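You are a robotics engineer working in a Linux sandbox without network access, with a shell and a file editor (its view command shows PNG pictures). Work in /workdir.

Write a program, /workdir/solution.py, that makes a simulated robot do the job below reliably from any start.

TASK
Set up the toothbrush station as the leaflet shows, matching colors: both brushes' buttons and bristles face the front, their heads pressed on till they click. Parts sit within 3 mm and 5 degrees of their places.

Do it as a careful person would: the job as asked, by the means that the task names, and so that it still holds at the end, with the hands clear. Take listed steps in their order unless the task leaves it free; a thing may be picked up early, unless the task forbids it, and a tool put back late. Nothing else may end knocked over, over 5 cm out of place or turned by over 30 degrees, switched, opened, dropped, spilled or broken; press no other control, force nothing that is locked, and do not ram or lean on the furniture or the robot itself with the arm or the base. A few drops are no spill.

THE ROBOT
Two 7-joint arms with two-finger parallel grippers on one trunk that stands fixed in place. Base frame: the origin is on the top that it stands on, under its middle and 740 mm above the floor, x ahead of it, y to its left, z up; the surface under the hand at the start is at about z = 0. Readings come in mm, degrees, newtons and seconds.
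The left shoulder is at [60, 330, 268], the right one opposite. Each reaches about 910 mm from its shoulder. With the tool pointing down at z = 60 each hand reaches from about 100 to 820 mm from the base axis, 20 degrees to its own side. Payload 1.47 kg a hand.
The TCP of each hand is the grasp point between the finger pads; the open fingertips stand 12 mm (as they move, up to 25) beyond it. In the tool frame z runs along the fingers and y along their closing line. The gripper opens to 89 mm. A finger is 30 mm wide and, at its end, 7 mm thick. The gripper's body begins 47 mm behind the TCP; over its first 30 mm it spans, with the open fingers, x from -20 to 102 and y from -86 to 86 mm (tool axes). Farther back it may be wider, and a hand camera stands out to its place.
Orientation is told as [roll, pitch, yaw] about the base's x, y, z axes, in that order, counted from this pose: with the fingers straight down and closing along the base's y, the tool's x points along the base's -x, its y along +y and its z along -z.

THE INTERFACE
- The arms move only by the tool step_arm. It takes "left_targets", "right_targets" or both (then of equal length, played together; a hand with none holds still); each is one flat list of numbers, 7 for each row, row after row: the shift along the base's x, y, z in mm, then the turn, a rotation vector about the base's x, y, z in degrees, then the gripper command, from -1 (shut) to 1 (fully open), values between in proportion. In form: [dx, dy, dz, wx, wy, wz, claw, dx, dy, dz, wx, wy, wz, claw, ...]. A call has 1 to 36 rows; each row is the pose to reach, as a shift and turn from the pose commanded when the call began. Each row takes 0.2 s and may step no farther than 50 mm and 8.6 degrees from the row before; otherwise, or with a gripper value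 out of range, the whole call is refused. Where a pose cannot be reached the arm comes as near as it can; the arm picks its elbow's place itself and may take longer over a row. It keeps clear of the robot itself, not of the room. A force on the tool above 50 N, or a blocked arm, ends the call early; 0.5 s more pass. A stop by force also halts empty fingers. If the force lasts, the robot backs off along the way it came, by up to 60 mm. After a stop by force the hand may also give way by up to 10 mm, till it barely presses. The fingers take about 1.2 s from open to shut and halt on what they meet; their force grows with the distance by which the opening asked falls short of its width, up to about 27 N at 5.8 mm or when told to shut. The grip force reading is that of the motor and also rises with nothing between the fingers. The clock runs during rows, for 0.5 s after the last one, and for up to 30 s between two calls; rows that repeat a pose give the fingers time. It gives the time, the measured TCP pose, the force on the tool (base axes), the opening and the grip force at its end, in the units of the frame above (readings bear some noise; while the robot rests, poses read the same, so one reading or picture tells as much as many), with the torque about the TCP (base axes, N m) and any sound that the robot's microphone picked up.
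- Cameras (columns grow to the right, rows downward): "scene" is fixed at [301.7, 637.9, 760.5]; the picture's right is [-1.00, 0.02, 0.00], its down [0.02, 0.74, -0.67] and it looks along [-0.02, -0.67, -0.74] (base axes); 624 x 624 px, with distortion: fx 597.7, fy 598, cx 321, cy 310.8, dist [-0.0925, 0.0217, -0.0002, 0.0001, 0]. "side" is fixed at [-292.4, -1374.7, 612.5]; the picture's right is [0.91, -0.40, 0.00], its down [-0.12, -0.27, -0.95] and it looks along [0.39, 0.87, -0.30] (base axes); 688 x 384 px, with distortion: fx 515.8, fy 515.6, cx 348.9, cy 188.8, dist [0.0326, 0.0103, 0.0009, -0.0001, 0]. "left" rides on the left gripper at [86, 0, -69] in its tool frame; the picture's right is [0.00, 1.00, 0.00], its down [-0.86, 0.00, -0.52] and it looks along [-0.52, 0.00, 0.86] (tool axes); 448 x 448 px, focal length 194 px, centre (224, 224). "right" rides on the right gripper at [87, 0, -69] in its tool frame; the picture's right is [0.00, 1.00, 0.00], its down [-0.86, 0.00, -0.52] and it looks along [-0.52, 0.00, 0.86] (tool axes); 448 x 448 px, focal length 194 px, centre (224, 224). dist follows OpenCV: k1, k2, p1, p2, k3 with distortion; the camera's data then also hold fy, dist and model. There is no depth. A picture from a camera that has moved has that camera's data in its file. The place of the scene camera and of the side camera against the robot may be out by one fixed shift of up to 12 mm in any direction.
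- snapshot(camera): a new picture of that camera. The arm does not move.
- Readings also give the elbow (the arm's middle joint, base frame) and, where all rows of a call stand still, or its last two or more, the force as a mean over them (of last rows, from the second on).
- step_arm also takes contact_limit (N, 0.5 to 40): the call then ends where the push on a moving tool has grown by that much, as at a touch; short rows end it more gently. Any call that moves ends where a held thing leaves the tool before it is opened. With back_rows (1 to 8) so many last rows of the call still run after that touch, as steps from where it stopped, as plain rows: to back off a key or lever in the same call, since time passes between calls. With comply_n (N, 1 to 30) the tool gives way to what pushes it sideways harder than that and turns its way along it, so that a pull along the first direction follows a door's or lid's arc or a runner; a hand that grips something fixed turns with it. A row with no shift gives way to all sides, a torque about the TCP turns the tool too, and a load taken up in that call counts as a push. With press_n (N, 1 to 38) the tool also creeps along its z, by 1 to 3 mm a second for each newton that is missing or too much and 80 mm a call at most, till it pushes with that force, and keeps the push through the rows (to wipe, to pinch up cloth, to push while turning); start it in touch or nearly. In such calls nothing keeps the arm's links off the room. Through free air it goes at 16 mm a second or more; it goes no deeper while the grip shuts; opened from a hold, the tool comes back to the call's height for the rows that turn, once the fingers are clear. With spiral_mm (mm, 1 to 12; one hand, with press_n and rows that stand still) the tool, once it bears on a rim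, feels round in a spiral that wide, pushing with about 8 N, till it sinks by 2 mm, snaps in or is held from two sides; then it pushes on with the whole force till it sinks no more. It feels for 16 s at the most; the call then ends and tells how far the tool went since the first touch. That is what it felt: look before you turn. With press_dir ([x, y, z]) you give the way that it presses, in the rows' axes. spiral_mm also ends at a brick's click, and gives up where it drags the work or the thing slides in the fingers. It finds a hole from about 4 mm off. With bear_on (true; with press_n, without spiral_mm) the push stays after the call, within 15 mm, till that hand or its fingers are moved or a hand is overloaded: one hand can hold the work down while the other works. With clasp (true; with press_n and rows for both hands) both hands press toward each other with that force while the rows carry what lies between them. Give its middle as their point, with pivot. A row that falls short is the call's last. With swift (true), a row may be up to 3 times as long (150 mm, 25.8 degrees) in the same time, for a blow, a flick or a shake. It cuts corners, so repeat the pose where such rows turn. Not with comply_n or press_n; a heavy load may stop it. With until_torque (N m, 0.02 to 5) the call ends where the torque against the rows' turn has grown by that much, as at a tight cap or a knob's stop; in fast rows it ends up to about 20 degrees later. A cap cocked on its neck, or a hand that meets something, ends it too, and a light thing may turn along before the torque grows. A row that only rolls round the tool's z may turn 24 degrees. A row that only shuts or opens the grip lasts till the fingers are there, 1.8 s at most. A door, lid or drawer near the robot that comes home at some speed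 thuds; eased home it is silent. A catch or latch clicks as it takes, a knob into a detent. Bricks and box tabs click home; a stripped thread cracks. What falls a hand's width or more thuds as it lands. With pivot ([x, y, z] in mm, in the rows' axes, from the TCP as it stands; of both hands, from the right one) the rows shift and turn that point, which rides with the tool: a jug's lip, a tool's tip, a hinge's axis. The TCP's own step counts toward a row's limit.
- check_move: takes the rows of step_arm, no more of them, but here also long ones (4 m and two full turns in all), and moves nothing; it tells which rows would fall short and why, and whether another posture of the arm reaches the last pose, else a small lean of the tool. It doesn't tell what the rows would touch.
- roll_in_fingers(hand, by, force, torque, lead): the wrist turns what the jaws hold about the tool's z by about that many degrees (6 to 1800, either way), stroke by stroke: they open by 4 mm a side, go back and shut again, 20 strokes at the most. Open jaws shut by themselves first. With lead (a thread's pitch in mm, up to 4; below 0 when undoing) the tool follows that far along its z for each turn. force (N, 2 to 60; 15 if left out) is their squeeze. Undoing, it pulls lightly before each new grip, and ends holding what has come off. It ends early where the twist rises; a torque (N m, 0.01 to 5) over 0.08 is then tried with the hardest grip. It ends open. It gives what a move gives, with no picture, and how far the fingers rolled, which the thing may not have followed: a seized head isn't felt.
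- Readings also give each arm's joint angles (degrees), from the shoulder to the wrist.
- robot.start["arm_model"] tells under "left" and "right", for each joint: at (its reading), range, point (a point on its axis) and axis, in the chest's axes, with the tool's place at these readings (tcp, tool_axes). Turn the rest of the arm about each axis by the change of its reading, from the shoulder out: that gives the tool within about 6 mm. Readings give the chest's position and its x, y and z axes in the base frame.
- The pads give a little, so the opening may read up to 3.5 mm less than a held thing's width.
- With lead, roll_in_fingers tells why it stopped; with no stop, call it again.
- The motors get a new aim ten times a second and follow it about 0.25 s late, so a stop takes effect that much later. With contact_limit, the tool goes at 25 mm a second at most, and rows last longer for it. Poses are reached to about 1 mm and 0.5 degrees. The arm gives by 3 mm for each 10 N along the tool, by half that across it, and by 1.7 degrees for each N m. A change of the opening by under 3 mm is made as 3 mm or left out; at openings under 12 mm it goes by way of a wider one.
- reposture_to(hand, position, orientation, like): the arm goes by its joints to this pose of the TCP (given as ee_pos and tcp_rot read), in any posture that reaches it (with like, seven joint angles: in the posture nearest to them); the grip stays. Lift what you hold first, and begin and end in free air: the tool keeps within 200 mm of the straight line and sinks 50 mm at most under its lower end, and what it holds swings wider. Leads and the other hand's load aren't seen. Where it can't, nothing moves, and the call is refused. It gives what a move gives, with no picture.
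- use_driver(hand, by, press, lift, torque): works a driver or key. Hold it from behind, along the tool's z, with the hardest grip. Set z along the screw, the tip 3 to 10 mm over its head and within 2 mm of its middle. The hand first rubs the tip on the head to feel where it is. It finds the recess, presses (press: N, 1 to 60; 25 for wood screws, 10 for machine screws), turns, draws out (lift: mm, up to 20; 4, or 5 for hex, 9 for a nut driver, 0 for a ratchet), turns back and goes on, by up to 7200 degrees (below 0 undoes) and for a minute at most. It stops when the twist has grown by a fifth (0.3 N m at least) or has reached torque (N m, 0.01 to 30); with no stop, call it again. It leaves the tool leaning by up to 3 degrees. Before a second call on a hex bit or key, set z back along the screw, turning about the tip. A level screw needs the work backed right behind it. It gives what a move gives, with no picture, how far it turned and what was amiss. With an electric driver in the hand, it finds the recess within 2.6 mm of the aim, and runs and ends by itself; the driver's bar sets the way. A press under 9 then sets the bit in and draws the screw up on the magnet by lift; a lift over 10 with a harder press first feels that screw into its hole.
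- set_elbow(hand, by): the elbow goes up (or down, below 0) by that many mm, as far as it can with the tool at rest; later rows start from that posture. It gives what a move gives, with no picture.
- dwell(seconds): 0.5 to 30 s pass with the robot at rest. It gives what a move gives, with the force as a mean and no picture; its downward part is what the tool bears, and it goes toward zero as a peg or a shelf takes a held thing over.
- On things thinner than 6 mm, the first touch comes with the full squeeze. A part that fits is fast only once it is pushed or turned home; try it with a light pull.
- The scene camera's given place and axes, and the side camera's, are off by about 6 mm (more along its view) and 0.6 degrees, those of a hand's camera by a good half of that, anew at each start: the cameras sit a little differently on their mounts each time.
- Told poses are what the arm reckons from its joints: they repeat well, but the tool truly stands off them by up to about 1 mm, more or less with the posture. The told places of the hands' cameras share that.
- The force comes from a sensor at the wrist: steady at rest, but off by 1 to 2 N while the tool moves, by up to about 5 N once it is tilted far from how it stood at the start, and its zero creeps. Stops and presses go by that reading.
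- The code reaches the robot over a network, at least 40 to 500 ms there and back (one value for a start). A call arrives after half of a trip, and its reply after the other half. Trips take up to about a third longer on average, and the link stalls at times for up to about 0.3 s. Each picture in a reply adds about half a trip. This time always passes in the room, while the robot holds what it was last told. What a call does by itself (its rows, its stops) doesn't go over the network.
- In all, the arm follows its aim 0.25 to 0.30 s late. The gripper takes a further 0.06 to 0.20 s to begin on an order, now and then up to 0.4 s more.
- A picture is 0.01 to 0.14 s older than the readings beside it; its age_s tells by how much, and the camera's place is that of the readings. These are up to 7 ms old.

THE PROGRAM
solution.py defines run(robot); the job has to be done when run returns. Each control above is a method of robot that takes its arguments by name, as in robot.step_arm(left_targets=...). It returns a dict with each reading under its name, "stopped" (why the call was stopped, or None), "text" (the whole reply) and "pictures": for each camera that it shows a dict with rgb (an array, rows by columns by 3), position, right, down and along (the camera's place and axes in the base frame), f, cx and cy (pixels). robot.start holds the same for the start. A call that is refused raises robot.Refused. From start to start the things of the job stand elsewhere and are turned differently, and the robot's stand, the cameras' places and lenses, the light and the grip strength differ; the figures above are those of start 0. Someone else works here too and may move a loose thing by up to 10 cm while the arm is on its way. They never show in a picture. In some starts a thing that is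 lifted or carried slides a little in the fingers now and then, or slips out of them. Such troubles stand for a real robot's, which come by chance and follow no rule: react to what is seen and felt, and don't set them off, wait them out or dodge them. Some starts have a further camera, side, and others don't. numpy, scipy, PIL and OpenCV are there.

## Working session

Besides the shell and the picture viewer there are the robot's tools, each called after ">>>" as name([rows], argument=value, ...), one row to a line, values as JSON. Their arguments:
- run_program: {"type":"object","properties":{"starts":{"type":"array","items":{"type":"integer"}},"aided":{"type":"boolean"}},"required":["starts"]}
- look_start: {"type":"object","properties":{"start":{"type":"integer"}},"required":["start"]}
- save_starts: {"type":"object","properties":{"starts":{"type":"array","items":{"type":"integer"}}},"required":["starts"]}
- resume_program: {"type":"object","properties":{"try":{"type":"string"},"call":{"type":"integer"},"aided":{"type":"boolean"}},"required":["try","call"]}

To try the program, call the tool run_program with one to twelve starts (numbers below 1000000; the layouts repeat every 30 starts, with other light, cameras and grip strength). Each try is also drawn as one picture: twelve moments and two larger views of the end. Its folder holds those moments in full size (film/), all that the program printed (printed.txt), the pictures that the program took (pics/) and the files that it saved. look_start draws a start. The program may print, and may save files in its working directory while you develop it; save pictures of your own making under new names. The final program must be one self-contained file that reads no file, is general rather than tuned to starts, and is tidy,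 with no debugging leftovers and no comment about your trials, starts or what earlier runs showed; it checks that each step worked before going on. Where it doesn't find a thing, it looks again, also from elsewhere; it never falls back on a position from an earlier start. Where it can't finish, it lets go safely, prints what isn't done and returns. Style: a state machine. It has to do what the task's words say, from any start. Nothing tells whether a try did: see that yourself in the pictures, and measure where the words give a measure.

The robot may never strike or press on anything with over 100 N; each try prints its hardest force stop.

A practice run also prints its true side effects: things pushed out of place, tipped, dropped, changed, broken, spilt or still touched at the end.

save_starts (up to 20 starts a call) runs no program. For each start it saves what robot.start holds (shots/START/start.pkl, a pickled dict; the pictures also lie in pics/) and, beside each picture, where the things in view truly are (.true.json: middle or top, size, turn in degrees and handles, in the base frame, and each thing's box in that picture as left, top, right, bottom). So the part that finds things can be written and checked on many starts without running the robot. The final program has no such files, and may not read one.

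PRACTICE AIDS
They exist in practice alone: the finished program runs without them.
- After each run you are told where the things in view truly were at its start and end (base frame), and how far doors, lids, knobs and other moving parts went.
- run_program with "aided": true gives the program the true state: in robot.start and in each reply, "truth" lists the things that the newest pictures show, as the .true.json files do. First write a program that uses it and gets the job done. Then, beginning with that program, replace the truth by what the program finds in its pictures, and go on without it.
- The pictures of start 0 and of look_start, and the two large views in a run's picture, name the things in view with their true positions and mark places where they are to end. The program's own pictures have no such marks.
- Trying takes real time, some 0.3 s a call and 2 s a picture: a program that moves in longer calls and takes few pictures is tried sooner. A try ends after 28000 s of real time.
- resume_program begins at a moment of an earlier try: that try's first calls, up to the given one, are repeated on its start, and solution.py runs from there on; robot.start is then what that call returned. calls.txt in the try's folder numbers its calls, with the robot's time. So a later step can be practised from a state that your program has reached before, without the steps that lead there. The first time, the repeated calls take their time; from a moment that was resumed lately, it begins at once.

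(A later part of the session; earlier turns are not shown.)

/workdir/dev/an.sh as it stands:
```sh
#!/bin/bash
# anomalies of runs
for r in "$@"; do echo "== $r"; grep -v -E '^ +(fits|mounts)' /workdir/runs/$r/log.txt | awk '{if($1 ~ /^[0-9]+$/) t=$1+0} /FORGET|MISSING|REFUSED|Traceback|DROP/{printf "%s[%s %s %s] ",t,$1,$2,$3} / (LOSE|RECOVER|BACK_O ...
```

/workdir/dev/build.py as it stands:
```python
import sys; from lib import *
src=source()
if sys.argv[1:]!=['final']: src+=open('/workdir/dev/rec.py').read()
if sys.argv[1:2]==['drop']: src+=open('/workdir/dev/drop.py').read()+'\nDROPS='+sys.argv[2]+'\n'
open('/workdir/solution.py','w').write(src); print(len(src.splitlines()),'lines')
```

>>> run_program(starts=[165,169,170,181,202,179,190,187], aided=true)

```text
start 165: the program ran to its end; ended at 386 s after 216 calls; force stops 0; side effects: none; picture: runs/033_start165/film.png
truly, at the start (base frame, mm): blue toothbrush handle middle [378.0, 290.0, 91.0], turned -70.0 degrees; pink toothbrush handle middle [378.0, 210.0, 91.0], turned -115.0 degrees; green brush head middle [306.0, -180.0, 48.0], turned -90.0 degrees; yellow brush head middle [226.0, -180.0, 48.0], turned -90.0 degrees; brush head cover middle [461.0, -261.0, 64.0], turned -20.0 degrees; upturned gargle cup middle [176.0, 308.0, 48.0], turned 16.0 degrees; sand timer middle [431.0, 303.0, 48.0], turned -11.0 degrees; drip drawer middle [182.0, 158.0, 18.0], turned -38.0 degrees; blue brush head middle [226.0, -249.0, 48.0], turned -110.0 degrees; pink brush head middle [306.0, -251.0, 48.0], turned -65.0 degrees; toothbrush station base middle [348.0, 20.0, 34.0], turned -90.0 degrees; toothbrush board middle [308.0, 20.0, 11.0], turned -90.0 degrees; toothbrush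 station leaflet middle [591.0, 23.0, 133.0], turned -92.0 degrees; lavender guest soap middle [367.0, 480.0, 19.0], turned -86.0 degrees
truly, at the end (base frame, mm): blue toothbrush handle middle [330.0, 50.0, 117.0], turned -90.0 degrees; pink toothbrush handle middle [330.0, -10.0, 117.0], turned -91.0 degrees; green brush head middle [345.0, -60.0, 82.0], turned -90.0 degrees; yellow brush head middle [346.0, -84.0, 82.0], turned -90.0 degrees; brush head cover middle [347.0, -72.0, 90.0], turned -5.0 degrees; upturned gargle cup middle [349.0, 113.0, 75.0], turned -134.0 degrees; sand timer middle [379.0, 20.0, 75.0], turned -160.0 degrees; drip drawer middle [321.0, 20.0, 22.0], turned -90.0 degrees; blue brush head middle [328.0, 50.0, 220.0], turned -91.0 degrees; pink brush head middle [328.0, -10.0, 220.0], turned -90.0 degrees; blue guest towel middle [298.0, -502.0, 22.0], its own corners [[374.0, -600.0, 3.0], [279.0, -537.0, 3.0], [166.0, -539.0, 34.0], [352.0, -355.0, 12.0]], 30% lying open; lavender guest soap middle [367.0, 480.0, 19.0], turned -86.0 degrees; lavender guest soap middle [433.0, 480.0, 19.0], turned -93.0 degrees; bamboo drain grid middle [400.0, 578.0, 19.0], turned -2.0 degrees; china soap dish middle [525.0, 530.0, 18.0], turned -90.0 degrees; soap board middle [513.0, 530.0, 4.0], turned -90.0 degrees
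The toothbrush station is set up.

start 169: the program ran to its end; ended at 335 s after 192 calls; force stops 0; side effects: none; picture: runs/033_start169/film.png
truly, at the start (base frame, mm): blue toothbrush handle middle [378.0, 290.0, 91.0], turned -70.0 degrees; pink toothbrush handle middle [378.0, 210.0, 91.0], turned -115.0 degrees; green brush head middle [306.0, -180.0, 48.0], turned -90.0 degrees; yellow brush head middle [226.0, -180.0, 48.0], turned -90.0 degrees; brush head cover middle [360.0, -156.0, 64.0], turned 87.0 degrees; upturned gargle cup middle [255.0, 341.0, 48.0], turned -180.0 degrees; sand timer middle [312.0, 276.0, 48.0], turned -16.0 degrees; drip drawer middle [199.0, 192.0, 18.0], turned 172.0 degrees; blue brush head middle [226.0, -249.0, 48.0], turned -110.0 degrees; pink brush head middle [306.0, -251.0, 48.0], turned -65.0 degrees; toothbrush station leaflet middle [597.0, 39.0, 133.0], turned -89.0 degrees; toothbrush station base middle [348.0, 20.0, 34.0], turned -90.0 degrees; toothbrush board middle [308.0, 20.0, 11.0], turned -90.0 degrees; lavender guest soap middle [433.0, 480.0, 19.0], turned -93.0 degrees; lavender guest soap middle [367.0, 480.0, 19.0], turned -86.0 degrees
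truly, at the end (base frame, mm): blue toothbrush handle middle [330.0, 51.0, 117.0], turned -90.0 degrees; pink toothbrush handle middle [330.0, -9.0, 118.0], turned -89.0 degrees; green brush head middle [346.0, -60.0, 82.0], turned -90.0 degrees; yellow brush head middle [347.0, -84.0, 82.0], turned -91.0 degrees; brush head cover middle [348.0, -72.0, 90.0], turned 88.0 degrees; upturned gargle cup middle [349.0, 112.0, 75.0], turned 166.0 degrees; sand timer middle [380.0, 20.0, 75.0], turned -30.0 degrees; drip drawer middle [322.0, 20.0, 22.0], turned -90.0 degrees; blue brush head middle [328.0, 51.0, 220.0], turned -90.0 degrees; pink brush head middle [328.0, -9.0, 220.0], turned -90.0 degrees; blue guest towel middle [299.0, -502.0, 22.0], its own corners [[375.0, -600.0, 3.0], [279.0, -536.0, 3.0], [167.0, -539.0, 35.0], [352.0, -354.0, 12.0]], 30% lying open; lavender guest soap middle [367.0, 480.0, 19.0], turned -86.0 degrees; lavender guest soap middle [433.0, 480.0, 19.0], turned -93.0 degrees; bamboo drain grid middle [400.0, 578.0, 19.0], turned -2.0 degrees; china soap dish middle [525.0, 530.0, 18.0], turned -90.0 degrees; soap board middle [513.0, 530.0, 4.0], turned -90.0 degrees
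The toothbrush station is set up.

start 170: the program ran to its end; ended at 396 s after 209 calls; force stops 0; side effects: none; picture: runs/033_start170/film.png
truly, at the start (base frame, mm): blue toothbrush handle middle [428.0, 340.0, 91.0], turned -70.0 degrees; pink toothbrush handle middle [428.0, 260.0, 91.0], turned -115.0 degrees; green brush head middle [356.0, -130.0, 48.0], turned -90.0 degrees; yellow brush head middle [276.0, -130.0, 48.0], turned -90.0 degrees; brush head cover middle [397.0, -156.0, 64.0], turned 103.0 degrees; upturned gargle cup middle [313.0, 416.0, 48.0], turned 32.0 degrees; sand timer middle [502.0, 304.0, 48.0], turned -38.0 degrees; drip drawer middle [211.0, 209.0, 18.0], turned -51.0 degrees; blue brush head middle [276.0, -199.0, 49.0], turned -110.0 degrees; pink brush head middle [356.0, -201.0, 49.0], turned -65.0 degrees; toothbrush station base middle [398.0, 70.0, 34.0], turned -90.0 degrees; toothbrush board middle [358.0, 70.0, 11.0], turned -90.0 degrees; toothbrush station leaflet middle [640.0, 50.0, 133.0], turned -90.0 degrees; lavender guest soap middle [417.0, 530.0, 19.0], turned -86.0 degrees; lavender guest soap middle [483.0, 530.0, 19.0], turned -93.0 degrees
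truly, at the end (base frame, mm): blue toothbrush handle middle [380.0, 100.0, 117.0], turned -90.0 degrees; pink toothbrush handle middle [380.0, 41.0, 117.0], turned -89.0 degrees; green brush head middle [395.0, -10.0, 82.0], turned -88.0 degrees; yellow brush head middle [396.0, -34.0, 82.0], turned -90.0 degrees; brush head cover middle [398.0, -21.0, 90.0], turned 103.0 degrees; upturned gargle cup middle [398.0, 162.0, 75.0], turned 3.0 degrees; sand timer middle [429.0, 70.0, 75.0], turned -38.0 degrees; drip drawer middle [371.0, 70.0, 22.0], turned -90.0 degrees; blue brush head middle [378.0, 100.0, 220.0], turned -90.0 degrees; pink brush head middle [378.0, 41.0, 220.0], turned -90.0 degrees; blue guest towel middle [349.0, -452.0, 22.0], its own corners [[425.0, -549.0, 3.0], [329.0, -486.0, 3.0], [217.0, -489.0, 35.0], [402.0, -304.0, 12.0]], 30% lying open; lavender guest soap middle [417.0, 530.0, 19.0], turned -86.0 degrees; lavender guest soap middle [483.0, 530.0, 19.0], turned -93.0 degrees; bamboo drain grid middle [450.0, 628.0, 19.0], turned -2.0 degrees
The toothbrush station is set up.

start 181: the program ran to its end; ended at 342 s after 193 calls; force stops 0; side effects: none; picture: runs/033_start181/film.png
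truly, at the start (base frame, mm): blue toothbrush handle middle [428.0, 240.0, 91.0], turned -70.0 degrees; pink toothbrush handle middle [428.0, 160.0, 91.0], turned -115.0 degrees; green brush head middle [356.0, -230.0, 48.0], turned -90.0 degrees; yellow brush head middle [276.0, -230.0, 48.0], turned -90.0 degrees; brush head cover middle [410.0, -352.0, 65.0], turned -148.0 degrees; upturned gargle cup middle [267.0, 310.0, 48.0], turned -34.0 degrees; sand timer middle [337.0, 133.0, 49.0], turned 174.0 degrees; drip drawer middle [195.0, 191.0, 18.0], turned -31.0 degrees; blue brush head middle [276.0, -299.0, 49.0], turned -110.0 degrees; pink brush head middle [356.0, -301.0, 49.0], turned -65.0 degrees; toothbrush station base middle [398.0, -30.0, 34.0], turned -90.0 degrees; toothbrush board middle [358.0, -30.0, 11.0], turned -90.0 degrees; toothbrush station leaflet middle [640.0, -68.0, 133.0], turned -89.0 degrees; blue guest towel middle [349.0, -552.0, 22.0], its own corners [[425.0, -649.0, 3.0], [329.0, -586.0, 3.0], [217.0, -589.0, 34.0], [402.0, -405.0, 13.0]], 30% lying open
truly, at the end (base frame, mm): blue toothbrush handle middle [380.0, 0.0, 117.0], turned -90.0 degrees; pink toothbrush handle middle [380.0, -60.0, 117.0], turned -90.0 degrees; green brush head middle [395.0, -110.0, 82.0], turned -90.0 degrees; yellow brush head middle [396.0, -134.0, 82.0], turned -90.0 degrees; brush head cover middle [398.0, -121.0, 90.0], turned -118.0 degrees; upturned gargle cup middle [399.0, 62.0, 75.0], turned -34.0 degrees; sand timer middle [429.0, -30.0, 75.0], turned 174.0 degrees; drip drawer middle [371.0, -30.0, 22.0], turned -90.0 degrees; blue brush head middle [378.0, 1.0, 220.0], turned -90.0 degrees; pink brush head middle [377.0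, -60.0, 220.0], turned -90.0 degrees; blue guest towel middle [349.0, -552.0, 22.0], its own corners [[425.0, -649.0, 3.0], [329.0, -586.0, 3.0], [217.0, -589.0, 34.0], [402.0, -404.0, 12.0]], 30% lying open; lavender guest soap middle [417.0, 430.0, 19.0], turned -86.0 degrees; bamboo drain grid middle [450.0, 528.0, 19.0], turned -2.0 degrees; lavender guest soap middle [483.0, 430.0, 19.0], turned -93.0 degrees; china soap dish middle [575.0, 480.0, 18.0], turned -90.0 degrees; soap board middle [563.0, 480.0, 4.0], turned -90.0 degrees
The toothbrush station is set up.

start 202: the program ran to its end; ended at 346 s after 195 calls; force stops 0; side effects: none; picture: runs/033_start202/film.png
truly, at the start (base frame, mm): blue toothbrush handle middle [378.0, 290.0, 91.0], turned -70.0 degrees; pink toothbrush handle middle [378.0, 210.0, 91.0], turned -115.0 degrees; green brush head middle [306.0, -180.0, 48.0], turned -90.0 degrees; yellow brush head middle [226.0, -180.0, 48.0], turned -90.0 degrees; brush head cover middle [397.0, -183.0, 64.0], turned 33.0 degrees; upturned gargle cup middle [190.0, 380.0, 48.0], turned 38.0 degrees; sand timer middle [415.0, 79.0, 49.0], turned -55.0 degrees; drip drawer middle [121.0, 194.0, 15.0], turned 29.0 degrees; blue brush head middle [226.0, -249.0, 49.0], turned -110.0 degrees; pink brush head middle [306.0, -251.0, 49.0], turned -65.0 degrees; toothbrush station leaflet middle [598.0, 26.0, 133.0], turned -90.0 degrees; toothbrush station base middle [348.0, 20.0, 34.0], turned -90.0 degrees; toothbrush board middle [308.0, 20.0, 11.0], turned -90.0 degrees; blue guest towel middle [299.0, -502.0, 22.0], its own corners [[375.0, -600.0, 3.0], [279.0, -536.0, 3.0], [166.0, -539.0, 34.0], [352.0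, -355.0, 13.0]], 30% lying open; bamboo towel tray middle [578.0, -480.0, 14.0], turned -90.0 degrees; lavender guest soap middle [433.0, 480.0, 19.0], turned -93.0 degrees
truly, at the end (base frame, mm): blue toothbrush handle middle [330.0, 51.0, 117.0], turned -91.0 degrees; pink toothbrush handle middle [329.0, -9.0, 117.0], turned -90.0 degrees; green brush head middle [346.0, -59.0, 82.0], turned -90.0 degrees; yellow brush head middle [345.0, -84.0, 82.0], turned -90.0 degrees; brush head cover middle [347.0, -71.0, 90.0], turned 33.0 degrees; upturned gargle cup middle [349.0, 112.0, 75.0], turned 5.0 degrees; sand timer middle [379.0, 20.0, 75.0], turned -56.0 degrees; drip drawer middle [321.0, 20.0, 22.0], turned -90.0 degrees; blue brush head middle [328.0, 51.0, 220.0], turned -89.0 degrees; pink brush head middle [327.0, -9.0, 220.0], turned -90.0 degrees; blue guest towel middle [299.0, -502.0, 22.0], its own corners [[375.0, -600.0, 3.0], [279.0, -536.0, 3.0], [167.0, -539.0, 34.0], [352.0, -354.0, 12.0]], 30% lying open; lavender guest soap middle [367.0, 480.0, 19.0], turned -86.0 degrees; lavender guest soap middle [433.0, 480.0, 19.0], turned -93.0 degrees; bamboo drain grid middle [400.0, 578.0, 19.0], turned -2.0 degrees; china soap dish middle [525.0, 530.0, 18.0], turned -90.0 degrees; soap board middle [513.0, 530.0, 4.0], turned -90.0 degrees
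The toothbrush station is set up.

start 179: the program ran to its end; ended at 351 s after 193 calls; force stops 0; side effects: none; picture: runs/033_start179/film.png
truly, at the start (base frame, mm): blue toothbrush handle middle [428.0, 240.0, 91.0], turned -70.0 degrees; pink toothbrush handle middle [428.0, 160.0, 91.0], turned -115.0 degrees; green brush head middle [356.0, -230.0, 48.0], turned -90.0 degrees; yellow brush head middle [276.0, -230.0, 48.0], turned -90.0 degrees; brush head cover middle [423.0, -342.0, 65.0], turned -127.0 degrees; upturned gargle cup middle [277.0, 333.0, 48.0], turned 132.0 degrees; sand timer middle [466.0, 14.0, 49.0], turned -153.0 degrees; drip drawer middle [166.0, 194.0, 15.0], turned 48.0 degrees; blue brush head middle [276.0, -299.0, 49.0], turned -110.0 degrees; pink brush head middle [356.0, -301.0, 49.0], turned -65.0 degrees; blue guest towel middle [348.0, -552.0, 22.0], its own corners [[424.0, -650.0, 3.0], [329.0, -587.0, 3.0], [216.0, -589.0, 34.0], [402.0, -405.0, 13.0]], 30% lying open; toothbrush station leaflet middle [647.0, -7.0, 133.0], turned -91.0 degrees; toothbrush station base middle [398.0, -30.0, 34.0], turned -90.0 degrees; toothbrush board middle [358.0, -30.0, 11.0], turned -90.0 degrees
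truly, at the end (base frame, mm): blue toothbrush handle middle [380.0, 1.0, 117.0], turned -90.0 degrees; pink toothbrush handle middle [379.0, -60.0, 117.0], turned -90.0 degrees; green brush head middle [395.0, -110.0, 82.0], turned -90.0 degrees; yellow brush head middle [396.0, -133.0, 82.0], turned -89.0 degrees; brush head cover middle [398.0, -121.0, 90.0], turned -112.0 degrees; upturned gargle cup middle [399.0, 62.0, 75.0], turned 132.0 degrees; sand timer middle [429.0, -30.0, 75.0], turned -153.0 degrees; drip drawer middle [371.0, -31.0, 22.0], turned -90.0 degrees; blue brush head middle [378.0, 1.0, 220.0], turned -90.0 degrees; pink brush head middle [377.0, -60.0, 220.0], turned -91.0 degrees; blue guest towel middle [348.0, -552.0, 22.0], its own corners [[424.0, -650.0, 3.0], [329.0, -587.0, 3.0], [216.0, -589.0, 34.0], [402.0, -404.0, 12.0]], 30% lying open; lavender guest soap middle [417.0, 430.0, 19.0], turned -86.0 degrees; bamboo drain grid middle [450.0, 528.0, 19.0], turned -2.0 degrees; lavender guest soap middle [483.0, 430.0, 19.0], turned -93.0 degrees; china soap dish middle [575.0, 480.0, 18.0], turned -90.0 degrees; soap board middle [563.0, 480.0, 4.0], turned -90.0 degrees
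The toothbrush station is set up.

start 190: the program ran to its end; ended at 421 s after 227 calls; force stops 0; side effects: none; picture: runs/033_start190/film.png
truly, at the start (base frame, mm): blue toothbrush handle middle [378.0, 290.0, 91.0], turned -70.0 degrees; pink toothbrush handle middle [378.0, 210.0, 91.0], turned -115.0 degrees; green brush head middle [306.0, -180.0, 48.0], turned -90.0 degrees; yellow brush head middle [226.0, -180.0, 48.0], turned -90.0 degrees; brush head cover middle [371.0, -292.0, 64.0], turned -21.0 degrees; upturned gargle cup middle [198.0, 338.0, 48.0], turned 38.0 degrees; sand timer middle [311.0, 193.0, 48.0], turned -152.0 degrees; drip drawer middle [139.0, 170.0, 17.0], turned 60.0 degrees; blue brush head middle [226.0, -249.0, 48.0], turned -110.0 degrees; pink brush head middle [306.0, -251.0, 48.0], turned -65.0 degrees; toothbrush station base middle [348.0, 20.0, 34.0], turned -90.0 degrees; toothbrush board middle [308.0, 20.0, 11.0], turned -90.0 degrees; toothbrush station leaflet middle [590.0, 0.0, 133.0], turned -90.0 degrees; blue guest towel middle [299.0, -502.0, 22.0], its own corners [[375.0, -600.0, 3.0], [279.0, -536.0, 3.0], [166.0, -539.0, 34.0], [352.0, -355.0, 13.0]], 30% lying open; bamboo towel tray middle [578.0, -480.0, 14.0], turned -90.0 degrees
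truly, at the end (base frame, mm): blue toothbrush handle middle [329.0, 51.0, 117.0], turned -90.0 degrees; pink toothbrush handle middle [329.0, -9.0, 117.0], turned -90.0 degrees; green brush head middle [346.0, -59.0, 82.0], turned -90.0 degrees; yellow brush head middle [346.0, -83.0, 82.0], turned -91.0 degrees; brush head cover middle [348.0, -71.0, 90.0], turned -6.0 degrees; upturned gargle cup middle [349.0, 112.0, 75.0], turned 23.0 degrees; sand timer middle [379.0, 20.0, 75.0], turned 147.0 degrees; drip drawer middle [321.0, 20.0, 22.0], turned -90.0 degrees; blue brush head middle [327.0, 51.0, 220.0], turned -91.0 degrees; pink brush head middle [327.0, -9.0, 220.0], turned -91.0 degrees; blue guest towel middle [299.0, -502.0, 22.0], its own corners [[375.0, -600.0, 3.0], [279.0, -536.0, 3.0], [167.0, -539.0, 34.0], [352.0, -354.0, 12.0]], 30% lying open; lavender guest soap middle [367.0, 480.0, 19.0], turned -86.0 degrees; lavender guest soap middle [433.0, 480.0, 19.0], turned -93.0 degrees; bamboo drain grid middle [400.0, 578.0, 19.0], turned -2.0 degrees; china soap dish middle [525.0, 530.0, 18.0], turned -90.0 degrees; soap board middle [513.0, 530.0, 4.0], turned -90.0 degrees
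The toothbrush station is set up.

start 187: the program ran to its end; ended at 366 s after 206 calls; force stops 0; side effects: none; picture: runs/033_start187/film.png
truly, at the start (base frame, mm): blue toothbrush handle middle [378.0, 290.0, 91.0], turned -70.0 degrees; pink toothbrush handle middle [378.0, 210.0, 91.0], turned -115.0 degrees; green brush head middle [306.0, -180.0, 48.0], turned -90.0 degrees; yellow brush head middle [226.0, -180.0, 48.0], turned -90.0 degrees; brush head cover middle [401.0, -257.0, 65.0], turned -130.0 degrees; upturned gargle cup middle [267.0, 408.0, 48.0], turned 121.0 degrees; sand timer middle [405.0, 294.0, 48.0], turned -133.0 degrees; drip drawer middle [165.0, 133.0, 18.0], turned 125.0 degrees; blue brush head middle [226.0, -249.0, 49.0], turned -110.0 degrees; pink brush head middle [306.0, -251.0, 49.0], turned -65.0 degrees; toothbrush station base middle [348.0, 20.0, 34.0], turned -90.0 degrees; toothbrush station leaflet middle [603.0, -10.0, 133.0], turned -90.0 degrees; toothbrush board middle [308.0, 20.0, 11.0], turned -90.0 degrees; blue guest towel middle [299.0, -502.0, 22.0], its own corners [[375.0, -600.0, 3.0], [279.0, -536.0, 3.0], [167.0, -539.0, 34.0], [352.0, -355.0, 13.0]], 30% lying open; bamboo towel tray middle [578.0, -480.0, 14.0], turned -90.0 degrees
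truly, at the end (base frame, mm): blue toothbrush handle middle [329.0, 51.0, 117.0], turned -89.0 degrees; pink toothbrush handle middle [330.0, -9.0, 117.0], turned -90.0 degrees; green brush head middle [346.0, -59.0, 82.0], turned -91.0 degrees; yellow brush head middle [345.0, -84.0, 82.0], turned -90.0 degrees; brush head cover middle [347.0, -71.0, 90.0], turned -130.0 degrees; upturned gargle cup middle [348.0, 113.0, 75.0], turned 90.0 degrees; sand timer middle [379.0, 20.0, 75.0], turned -148.0 degrees; drip drawer middle [321.0, 20.0, 22.0], turned -90.0 degrees; blue brush head middle [327.0, 51.0, 220.0], turned -89.0 degrees; pink brush head middle [327.0, -9.0, 220.0], turned -90.0 degrees; blue guest towel middle [299.0, -502.0, 22.0], its own corners [[375.0, -600.0, 3.0], [279.0, -536.0, 3.0], [167.0, -539.0, 34.0], [352.0, -354.0, 13.0]], 30% lying open; lavender guest soap middle [367.0, 480.0, 19.0], turned -86.0 degrees; lavender guest soap middle [433.0, 480.0, 19.0], turned -93.0 degrees; bamboo drain grid middle [400.0, 578.0, 19.0], turned -2.0 degrees; china soap dish middle [525.0, 530.0, 18.0], turned -90.0 degrees; soap board middle [513.0, 530.0, 4.0], turned -90.0 degrees
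The toothbrush station is set up.
```

```bash
cd /workdir/dev; bash an.sh $(cd ../runs; ls -d 033_*) | cut -c1-420; python build.py drop "{'*':4,'time':900}"
```

```text
== 033_start165
44[yellow head MISSING] 95:FIND 
== 033_start169

== 033_start170
109:BACK_OFF 175:aside(coverright) 198:notplaced(covererr) 
== 033_start179

== 033_start181

== 033_start187
112:aside(bluehandle) 140:notplaced(bluehandle) 
== 033_start190
93[FORGET drawer ] 102[102 542 APPROACH] 123:FIND 
== 033_start202

2240 lines
```

>>> run_program(starts=[211,214,218,223], aided=true)

```text
start 211: the program ran to its end; ended at 783 s after 422 calls; force stops 0; side effects: none; picture: runs/034_start211/film.png
truly, at the start (base frame, mm): blue toothbrush handle middle [428.0, 240.0, 91.0], turned -70.0 degrees; pink toothbrush handle middle [428.0, 160.0, 91.0], turned -115.0 degrees; green brush head middle [356.0, -230.0, 48.0], turned -90.0 degrees; yellow brush head middle [276.0, -230.0, 48.0], turned -90.0 degrees; brush head cover middle [410.0, -352.0, 65.0], turned -148.0 degrees; upturned gargle cup middle [267.0, 310.0, 48.0], turned -34.0 degrees; sand timer middle [337.0, 133.0, 49.0], turned 174.0 degrees; drip drawer middle [195.0, 191.0, 18.0], turned -31.0 degrees; blue brush head middle [276.0, -299.0, 49.0], turned -110.0 degrees; pink brush head middle [356.0, -301.0, 49.0], turned -65.0 degrees; toothbrush station base middle [398.0, -30.0, 34.0], turned -90.0 degrees; toothbrush board middle [358.0, -30.0, 11.0], turned -90.0 degrees; toothbrush station leaflet middle [640.0, -68.0, 133.0], turned -89.0 degrees; blue guest towel middle [349.0, -552.0, 22.0], its own corners [[425.0, -649.0, 3.0], [329.0, -586.0, 3.0], [217.0, -589.0, 34.0], [402.0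, -405.0, 13.0]], 30% lying open
truly, at the end (base frame, mm): blue toothbrush handle middle [380.0, 1.0, 117.0], turned -91.0 degrees; pink toothbrush handle middle [380.0, -60.0, 117.0], turned -90.0 degrees; green brush head middle [396.0, -110.0, 82.0], turned -90.0 degrees; yellow brush head middle [396.0, -133.0, 82.0], turned -90.0 degrees; brush head cover middle [398.0, -121.0, 90.0], turned -119.0 degrees; upturned gargle cup middle [398.0, 62.0, 75.0], turned -35.0 degrees; sand timer middle [429.0, -30.0, 75.0], turned 169.0 degrees; drip drawer middle [371.0, -29.0, 22.0], turned -90.0 degrees; blue brush head middle [378.0, 1.0, 220.0], turned -90.0 degrees; pink brush head middle [378.0, -59.0, 220.0], turned -90.0 degrees; blue guest towel middle [349.0, -552.0, 22.0], its own corners [[425.0, -649.0, 3.0], [329.0, -586.0, 3.0], [217.0, -589.0, 35.0], [402.0, -404.0, 12.0]], 30% lying open; lavender guest soap middle [417.0, 430.0, 19.0], turned -86.0 degrees; bamboo drain grid middle [450.0, 528.0, 19.0], turned -2.0 degrees; lavender guest soap middle [483.0, 430.0, 19.0], turned -93.0 degrees; china soap dish middle [575.0, 480.0, 18.0], turned -90.0 degrees; soap board middle [563.0, 480.0, 4.0], turned -90.0 degrees
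DROP sand timer near [390.6  39.9 127.5]
DROP yellow head near [ 355.6 -166.1  127.1]
DROP pink handle near [379.8 -59.5 231.1]
DROP pink head near [ 354.7 -299.7  262.4]
The toothbrush station is set up.

start 214: the program ran to its end; ended at 824 s after 486 calls; force stops 0; side effects: none; picture: runs/034_start214/film.png
truly, at the start (base frame, mm): blue toothbrush handle middle [428.0, 290.0, 91.0], turned -70.0 degrees; pink toothbrush handle middle [428.0, 210.0, 91.0], turned -115.0 degrees; green brush head middle [356.0, -180.0, 48.0], turned -90.0 degrees; yellow brush head middle [276.0, -180.0, 48.0], turned -90.0 degrees; brush head cover middle [407.0, -296.0, 64.0], turned -109.0 degrees; upturned gargle cup middle [272.0, 334.0, 48.0], turned 139.0 degrees; sand timer middle [478.0, -18.0, 49.0], turned -55.0 degrees; drip drawer middle [231.0, 190.0, 18.0], turned 137.0 degrees; blue brush head middle [276.0, -249.0, 48.0], turned -110.0 degrees; pink brush head middle [356.0, -251.0, 48.0], turned -65.0 degrees; toothbrush station base middle [398.0, 20.0, 34.0], turned -90.0 degrees; toothbrush station leaflet middle [635.0, 24.0, 133.0], turned -89.0 degrees; toothbrush board middle [358.0, 20.0, 11.0], turned -90.0 degrees; blue guest towel middle [349.0, -502.0, 22.0], its own corners [[425.0, -599.0, 3.0], [329.0, -536.0, 3.0], [216.0, -539.0, 34.0], [402.0, -355.0, 13.0]], 30% lying open; bamboo towel tray middle [628.0, -480.0, 14.0], turned -90.0 degrees
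truly, at the end (base frame, mm): blue toothbrush handle middle [380.0, 50.0, 117.0], turned -89.0 degrees; pink toothbrush handle middle [380.0, -10.0, 117.0], turned -89.0 degrees; green brush head middle [395.0, -59.0, 82.0], turned -91.0 degrees; yellow brush head middle [395.0, -83.0, 82.0], turned -89.0 degrees; brush head cover middle [337.0, -342.0, 38.0], turned -55.0 degrees; upturned gargle cup middle [399.0, 112.0, 74.0], turned 34.0 degrees; sand timer middle [428.0, 20.0, 75.0], turned -55.0 degrees; drip drawer middle [371.0, 21.0, 22.0], turned -90.0 degrees; blue brush head middle [378.0, 51.0, 220.0], turned -90.0 degrees; pink brush head middle [378.0, -10.0, 220.0], turned -90.0 degrees; blue guest towel middle [349.0, -502.0, 22.0], its own corners [[425.0, -599.0, 3.0], [329.0, -536.0, 3.0], [216.0, -539.0, 34.0], [402.0, -354.0, 12.0]], 30% lying open; lavender guest soap middle [417.0, 480.0, 19.0], turned -86.0 degrees; lavender guest soap middle [483.0, 480.0, 19.0], turned -93.0 degrees; bamboo drain grid middle [450.0, 578.0, 19.0], turned -2.0 degrees; china soap dish middle [575.0, 530.0, 18.0], turned -90.0 degrees; soap board middle [563.0, 530.0, 4.0], turned -90.0 degrees
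DROP cover near [ 405.4 -246.5  204.3]
DROP test: gave up on cover
DROP cup near [398.2 112.6 215.6]
DROP pink head near [ 361.6 -183.8  270.8]
Not in place: cover

start 218: the program ran to its end; ended at 701 s after 438 calls; force stops 0; side effects: none; picture: runs/034_start218/film.png
truly, at the start (base frame, mm): blue toothbrush handle middle [428.0, 190.0, 91.0], turned -70.0 degrees; pink toothbrush handle middle [428.0, 110.0, 91.0], turned -115.0 degrees; green brush head middle [356.0, -280.0, 48.0], turned -90.0 degrees; yellow brush head middle [276.0, -280.0, 48.0], turned -90.0 degrees; brush head cover middle [477.0, -197.0, 64.0], turned -178.0 degrees; upturned gargle cup middle [249.0, 214.0, 48.0], turned -66.0 degrees; sand timer middle [464.0, 141.0, 48.0], turned -94.0 degrees; drip drawer middle [158.0, 109.0, 14.0], turned 102.0 degrees; blue brush head middle [276.0, -349.0, 48.0], turned -110.0 degrees; pink brush head middle [356.0, -351.0, 48.0], turned -65.0 degrees; toothbrush station base middle [398.0, -80.0, 34.0], turned -90.0 degrees; toothbrush board middle [358.0, -80.0, 11.0], turned -90.0 degrees; toothbrush station leaflet middle [635.0, -162.0, 133.0], turned -91.0 degrees; lavender guest soap middle [417.0, 380.0, 19.0], turned -86.0 degrees
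truly, at the end (base frame, mm): blue toothbrush handle middle [380.0, -49.0, 117.0], turned -89.0 degrees; pink toothbrush handle middle [380.0, -109.0, 117.0], turned -90.0 degrees; green brush head middle [395.0, -160.0, 82.0], turned -90.0 degrees; yellow brush head middle [396.0, -183.0, 82.0], turned -90.0 degrees; brush head cover middle [398.0, -172.0, 90.0], turned -105.0 degrees; upturned gargle cup middle [399.0, 12.0, 75.0], turned -66.0 degrees; sand timer middle [429.0, -80.0, 75.0], turned -62.0 degrees; drip drawer middle [372.0, -80.0, 22.0], turned -90.0 degrees; blue brush head middle [378.0, -49.0, 220.0], turned -90.0 degrees; pink brush head middle [378.0, -109.0, 220.0], turned -91.0 degrees; bamboo drain grid middle [450.0, 478.0, 19.0], turned -2.0 degrees; blue guest towel middle [349.0, -602.0, 22.0], its own corners [[425.0, -699.0, 3.0], [329.0, -636.0, 3.0], [217.0, -639.0, 35.0], [402.0, -454.0, 13.0]], 30% lying open; lavender guest soap middle [417.0, 380.0, 19.0], turned -86.0 degrees; lavender guest soap middle [483.0, 380.0, 19.0], turned -93.0 degrees; china soap dish middle [575.0, 430.0, 18.0], turned -90.0 degrees; soap board middle [563.0, 430.0, 4.0], turned -90.0 degrees
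DROP sand timer near [460.1 114.  247.6]
DROP cover near [ 450.2 -188.5  203.7]
DROP blue handle near [380.6 -49.5 167.2]
DROP pink head near [ 377.9 -109.   264.3]
The toothbrush station is set up.

start 223: the program ran to its end; ended at 613 s after 291 calls; force stops 0; side effects: none; picture: runs/034_start223/film.png
truly, at the start (base frame, mm): blue toothbrush handle middle [428.0, 340.0, 91.0], turned -70.0 degrees; pink toothbrush handle middle [428.0, 260.0, 91.0], turned -115.0 degrees; green brush head middle [356.0, -130.0, 48.0], turned -90.0 degrees; yellow brush head middle [276.0, -130.0, 48.0], turned -90.0 degrees; brush head cover middle [450.0, -143.0, 64.0], turned -56.0 degrees; upturned gargle cup middle [297.0, 433.0, 48.0], turned -86.0 degrees; sand timer middle [334.0, 305.0, 48.0], turned 152.0 degrees; drip drawer middle [228.0, 233.0, 18.0], turned -109.0 degrees; blue brush head middle [276.0, -199.0, 48.0], turned -110.0 degrees; pink brush head middle [356.0, -201.0, 48.0], turned -65.0 degrees; toothbrush station base middle [398.0, 70.0, 34.0], turned -90.0 degrees; toothbrush board middle [358.0, 70.0, 11.0], turned -90.0 degrees; toothbrush station leaflet middle [644.0, 54.0, 133.0], turned -88.0 degrees
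truly, at the end (base frame, mm): blue toothbrush handle middle [380.0, 101.0, 117.0], turned -90.0 degrees; pink toothbrush handle middle [380.0, 40.0, 118.0], turned -88.0 degrees; green brush head middle [396.0, -9.0, 82.0], turned -90.0 degrees; yellow brush head middle [396.0, -34.0, 82.0], turned -91.0 degrees; brush head cover middle [398.0, -21.0, 90.0], turned -56.0 degrees; upturned gargle cup middle [399.0, 162.0, 75.0], turned -111.0 degrees; sand timer middle [429.0, 70.0, 75.0], turned 137.0 degrees; drip drawer middle [371.0, 71.0, 22.0], turned -90.0 degrees; blue brush head middle [378.0, 101.0, 220.0], turned -91.0 degrees; pink brush head middle [378.0, 40.0, 220.0], turned -90.0 degrees; blue guest towel middle [349.0, -452.0, 22.0], its own corners [[425.0, -549.0, 3.0], [329.0, -486.0, 3.0], [217.0, -489.0, 35.0], [402.0, -304.0, 12.0]], 30% lying open; lavender guest soap middle [417.0, 530.0, 19.0], turned -86.0 degrees; lavender guest soap middle [483.0, 530.0, 19.0], turned -93.0 degrees; bamboo drain grid middle [450.0, 628.0, 19.0], turned -2.0 degrees
DROP green head near [371.6 -81.2 186.9]
DROP pink handle near [415.4 206.3 231.9]
DROP blue handle near [427.4 340.5 223.4]
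The toothbrush station is set up.
```

```bash
cd /workdir/dev; export OMP_NUM_THREADS=1; bash an.sh $(cd ../runs; ls -d 034_*) | cut -c1-1500; grep -v "^      #\|mounts\|^        [a-z ]* err" /workdir/runs/034_start214/log.txt | cut -c1-260 | sed -n '/DROP cover/,/gave up/p' | head -60
```

```text
== 034_start211
128[DROP sand timer] 132:RECOVER 132[FORGET sand timer] 134:LOSE 153:FIND 198[DROP yellow head] 202:RECOVER 202[FORGET yellow head] 204:LOSE 218:FIND 218:aside(greenhead) 245:notplaced(greenhead) 245:aside(yellowhead) 261:RECOVER 261[FORGET yellow head] 263:LOSE 280:FIND 280:aside(yellowhead) 280[FORGET yellow head] 291[291 549 APPROACH] 306:FIND 306:aside(yellowhead) 333:notplaced(yellowhead) 333:aside(yellowhead) 358:notplaced(yellowhead) 488[DROP pink handle] 493:RECOVER 493[FORGET pink handle] 495:LOSE 514:FIND 524:aside(pinkhandle) 558:notplaced(pinkhandle) 574:STUDY 667[DROP pink head] 671:RECOVER 671[FORGET pink head] 672:LOSE 687:FIND 687:aside(pinkhead) 710:notplaced(pinkhead) 710:aside(pinkhead) 734:notplaced(pinkhead) 
== 034_start214
184[DROP cover near] 188:RECOVER 188[FORGET cover ] 190:LOSE 202:FIND 202[cover MISSING ] 246:FIND 246[cover MISSING ] 296:FIND 296[cover MISSING ] 345:FIND 345[cover MISSING ] 345[DROP test: gave] 363[DROP cup near] 369:RECOVER 369[FORGET cup ] 371:LOSE 383:FIND 383[cover MISSING ] 383:aside(pinkhandle) 423:notplaced(pinkhandle) 423:aside(cupleft) 450:notplaced(cuperr) 570[DROP pink head] 575:RECOVER 575[FORGET pink head] 577:LOSE 590:FIND 590[cover MISSING ] 590:aside(pinkhead) 603[FORGET pink head] 610[610 964 GRASP] 631:FIND 631[cover MISSING ] 631:aside(pinkhead) 642[FORGET pink head] 652[652 1008 GRASP] 667:FIND 667[cover MISSING ] 667:aside(pinkhead) 667[FORGET pink head] 692:NUDGE 704:FIND 704[cover MISSING ] 704:aside(pinkhead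) 718:aside(pinkhead) 740:notplaced(pinkhead) 740:aside(pinkhead) 747:aside(pinkhead) 751:aside(pinkhead) 757:aside(pinkhead) 763:aside(pinkhead) 767:aside(pinkhead) 792:notplaced(pinkhead) 
== 034_start218
120[DROP sand timer] 124:RECOVER 124[FORGET sand timer] 125:LOSE 136:FIND 218[DROP cover near] 222:RECOVER 222[FORGET cover ] 224:LOSE 235:FIND 235[cover MISSING ] 276:FIND 276[cover MISSING ] 323:FIND 323[cover MISSING ] 368:FIND 382:aside(coverright) 406:notplaced(covererr) 495[DROP blue handle] 501:RECOVER 501[FORGET blue handle] 502:LOSE 519:FIND 584[DROP pink head] 590:RECOVER 590[FORGET pink head] 592:LOSE 605:FIND 605:aside(pinkhead) 614[FORGET pink head] 620[620 948 GRASP] 637:FIND 637:aside(pinkhead) 660:notplaced(pinkhead) 
== 034_start223
92:RECOVER 92[FORGET drawer ] 94:LOSE 118:FIND 262[DROP green head] 267:RECOVER 267[FORGET green head] 269:LOSE 287:FIND 394[DROP pink handle] 399:RECOVER 399[FORGET pink handle] 401:LOSE 418:FIND 428:STUDY 471[DROP blue handle] 474:RECOVER 474[FORGET blue handle] 476:LOSE 493:FIND 504:STUDY 
DROP cover near [ 405.4 -246.5  204.3]
  187   387 CARRY     0.1s 
  188   391 RECOVER   0.0s 
      FORGET cover
  190   393 LOSE      0.0s 
  190   393 CHOOSE    0.0s 
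  202   409 FIND      1.2s 
        cover MISSING
        fits base:0.80/420 base:0.80/420 base:0.93/469 base:0.93/469 base:0.64/462 base:0.64/462 base:0.80/1352 base:0.80/1350 cover:0.14/528 cover:0.07/183 cover:0.24/631 cover:0.24/630 cover:0.14/575 cover:0.14/423 cover:0.14/429 cover:0.16/622
  202   409 CHOOSE    0.0s 
  246   462 FIND      3.4s 
        cover MISSING
        fits base:0.82/583 base:0.82/584 base:0.83/659 base:0.83/659 base:0.84/969 base:0.84/969 base:0.80/953 base:0.79/960 base:0.92/568 base:0.92/568 base:0.91/663 base:0.91/664 base:0.83/1149 base:0.84/1148 base:0.90/952 base:0.90/952 base:0.87/6407 base:0
  246   462 CHOOSE    0.0s 
  296   524 FIND      3.3s 
        cover MISSING
        fits base:0.81/576 base:0.82/577 base:0.84/585 base:0.84/585 base:0.86/870 base:0.86/869 base:0.78/716 base:0.79/711 base:0.92/571 base:0.92/573 base:0.89/591 base:0.89/592 base:0.88/947 base:0.88/947 base:0.89/809 base:0.89/809 base:0.87/5756 base:0.8
  296   524 CHOOSE    0.0s 
  345   599 FIND      3.8s 
        cover MISSING
        fits base:0.82/583 base:0.83/583 base:0.82/664 base:0.81/663 base:0.86/968 base:0.85/993 base:0.81/957 base:0.81/960 base:0.92/560 base:0.92/560 base:0.90/664 base:0.90/664 base:0.88/1095 base:0.88/1120 base:0.90/958 base:0.90/958 base:0.88/6393 base:0
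  345   599 CHOOSE    0.0s 
DROP test: gave up on cover
```

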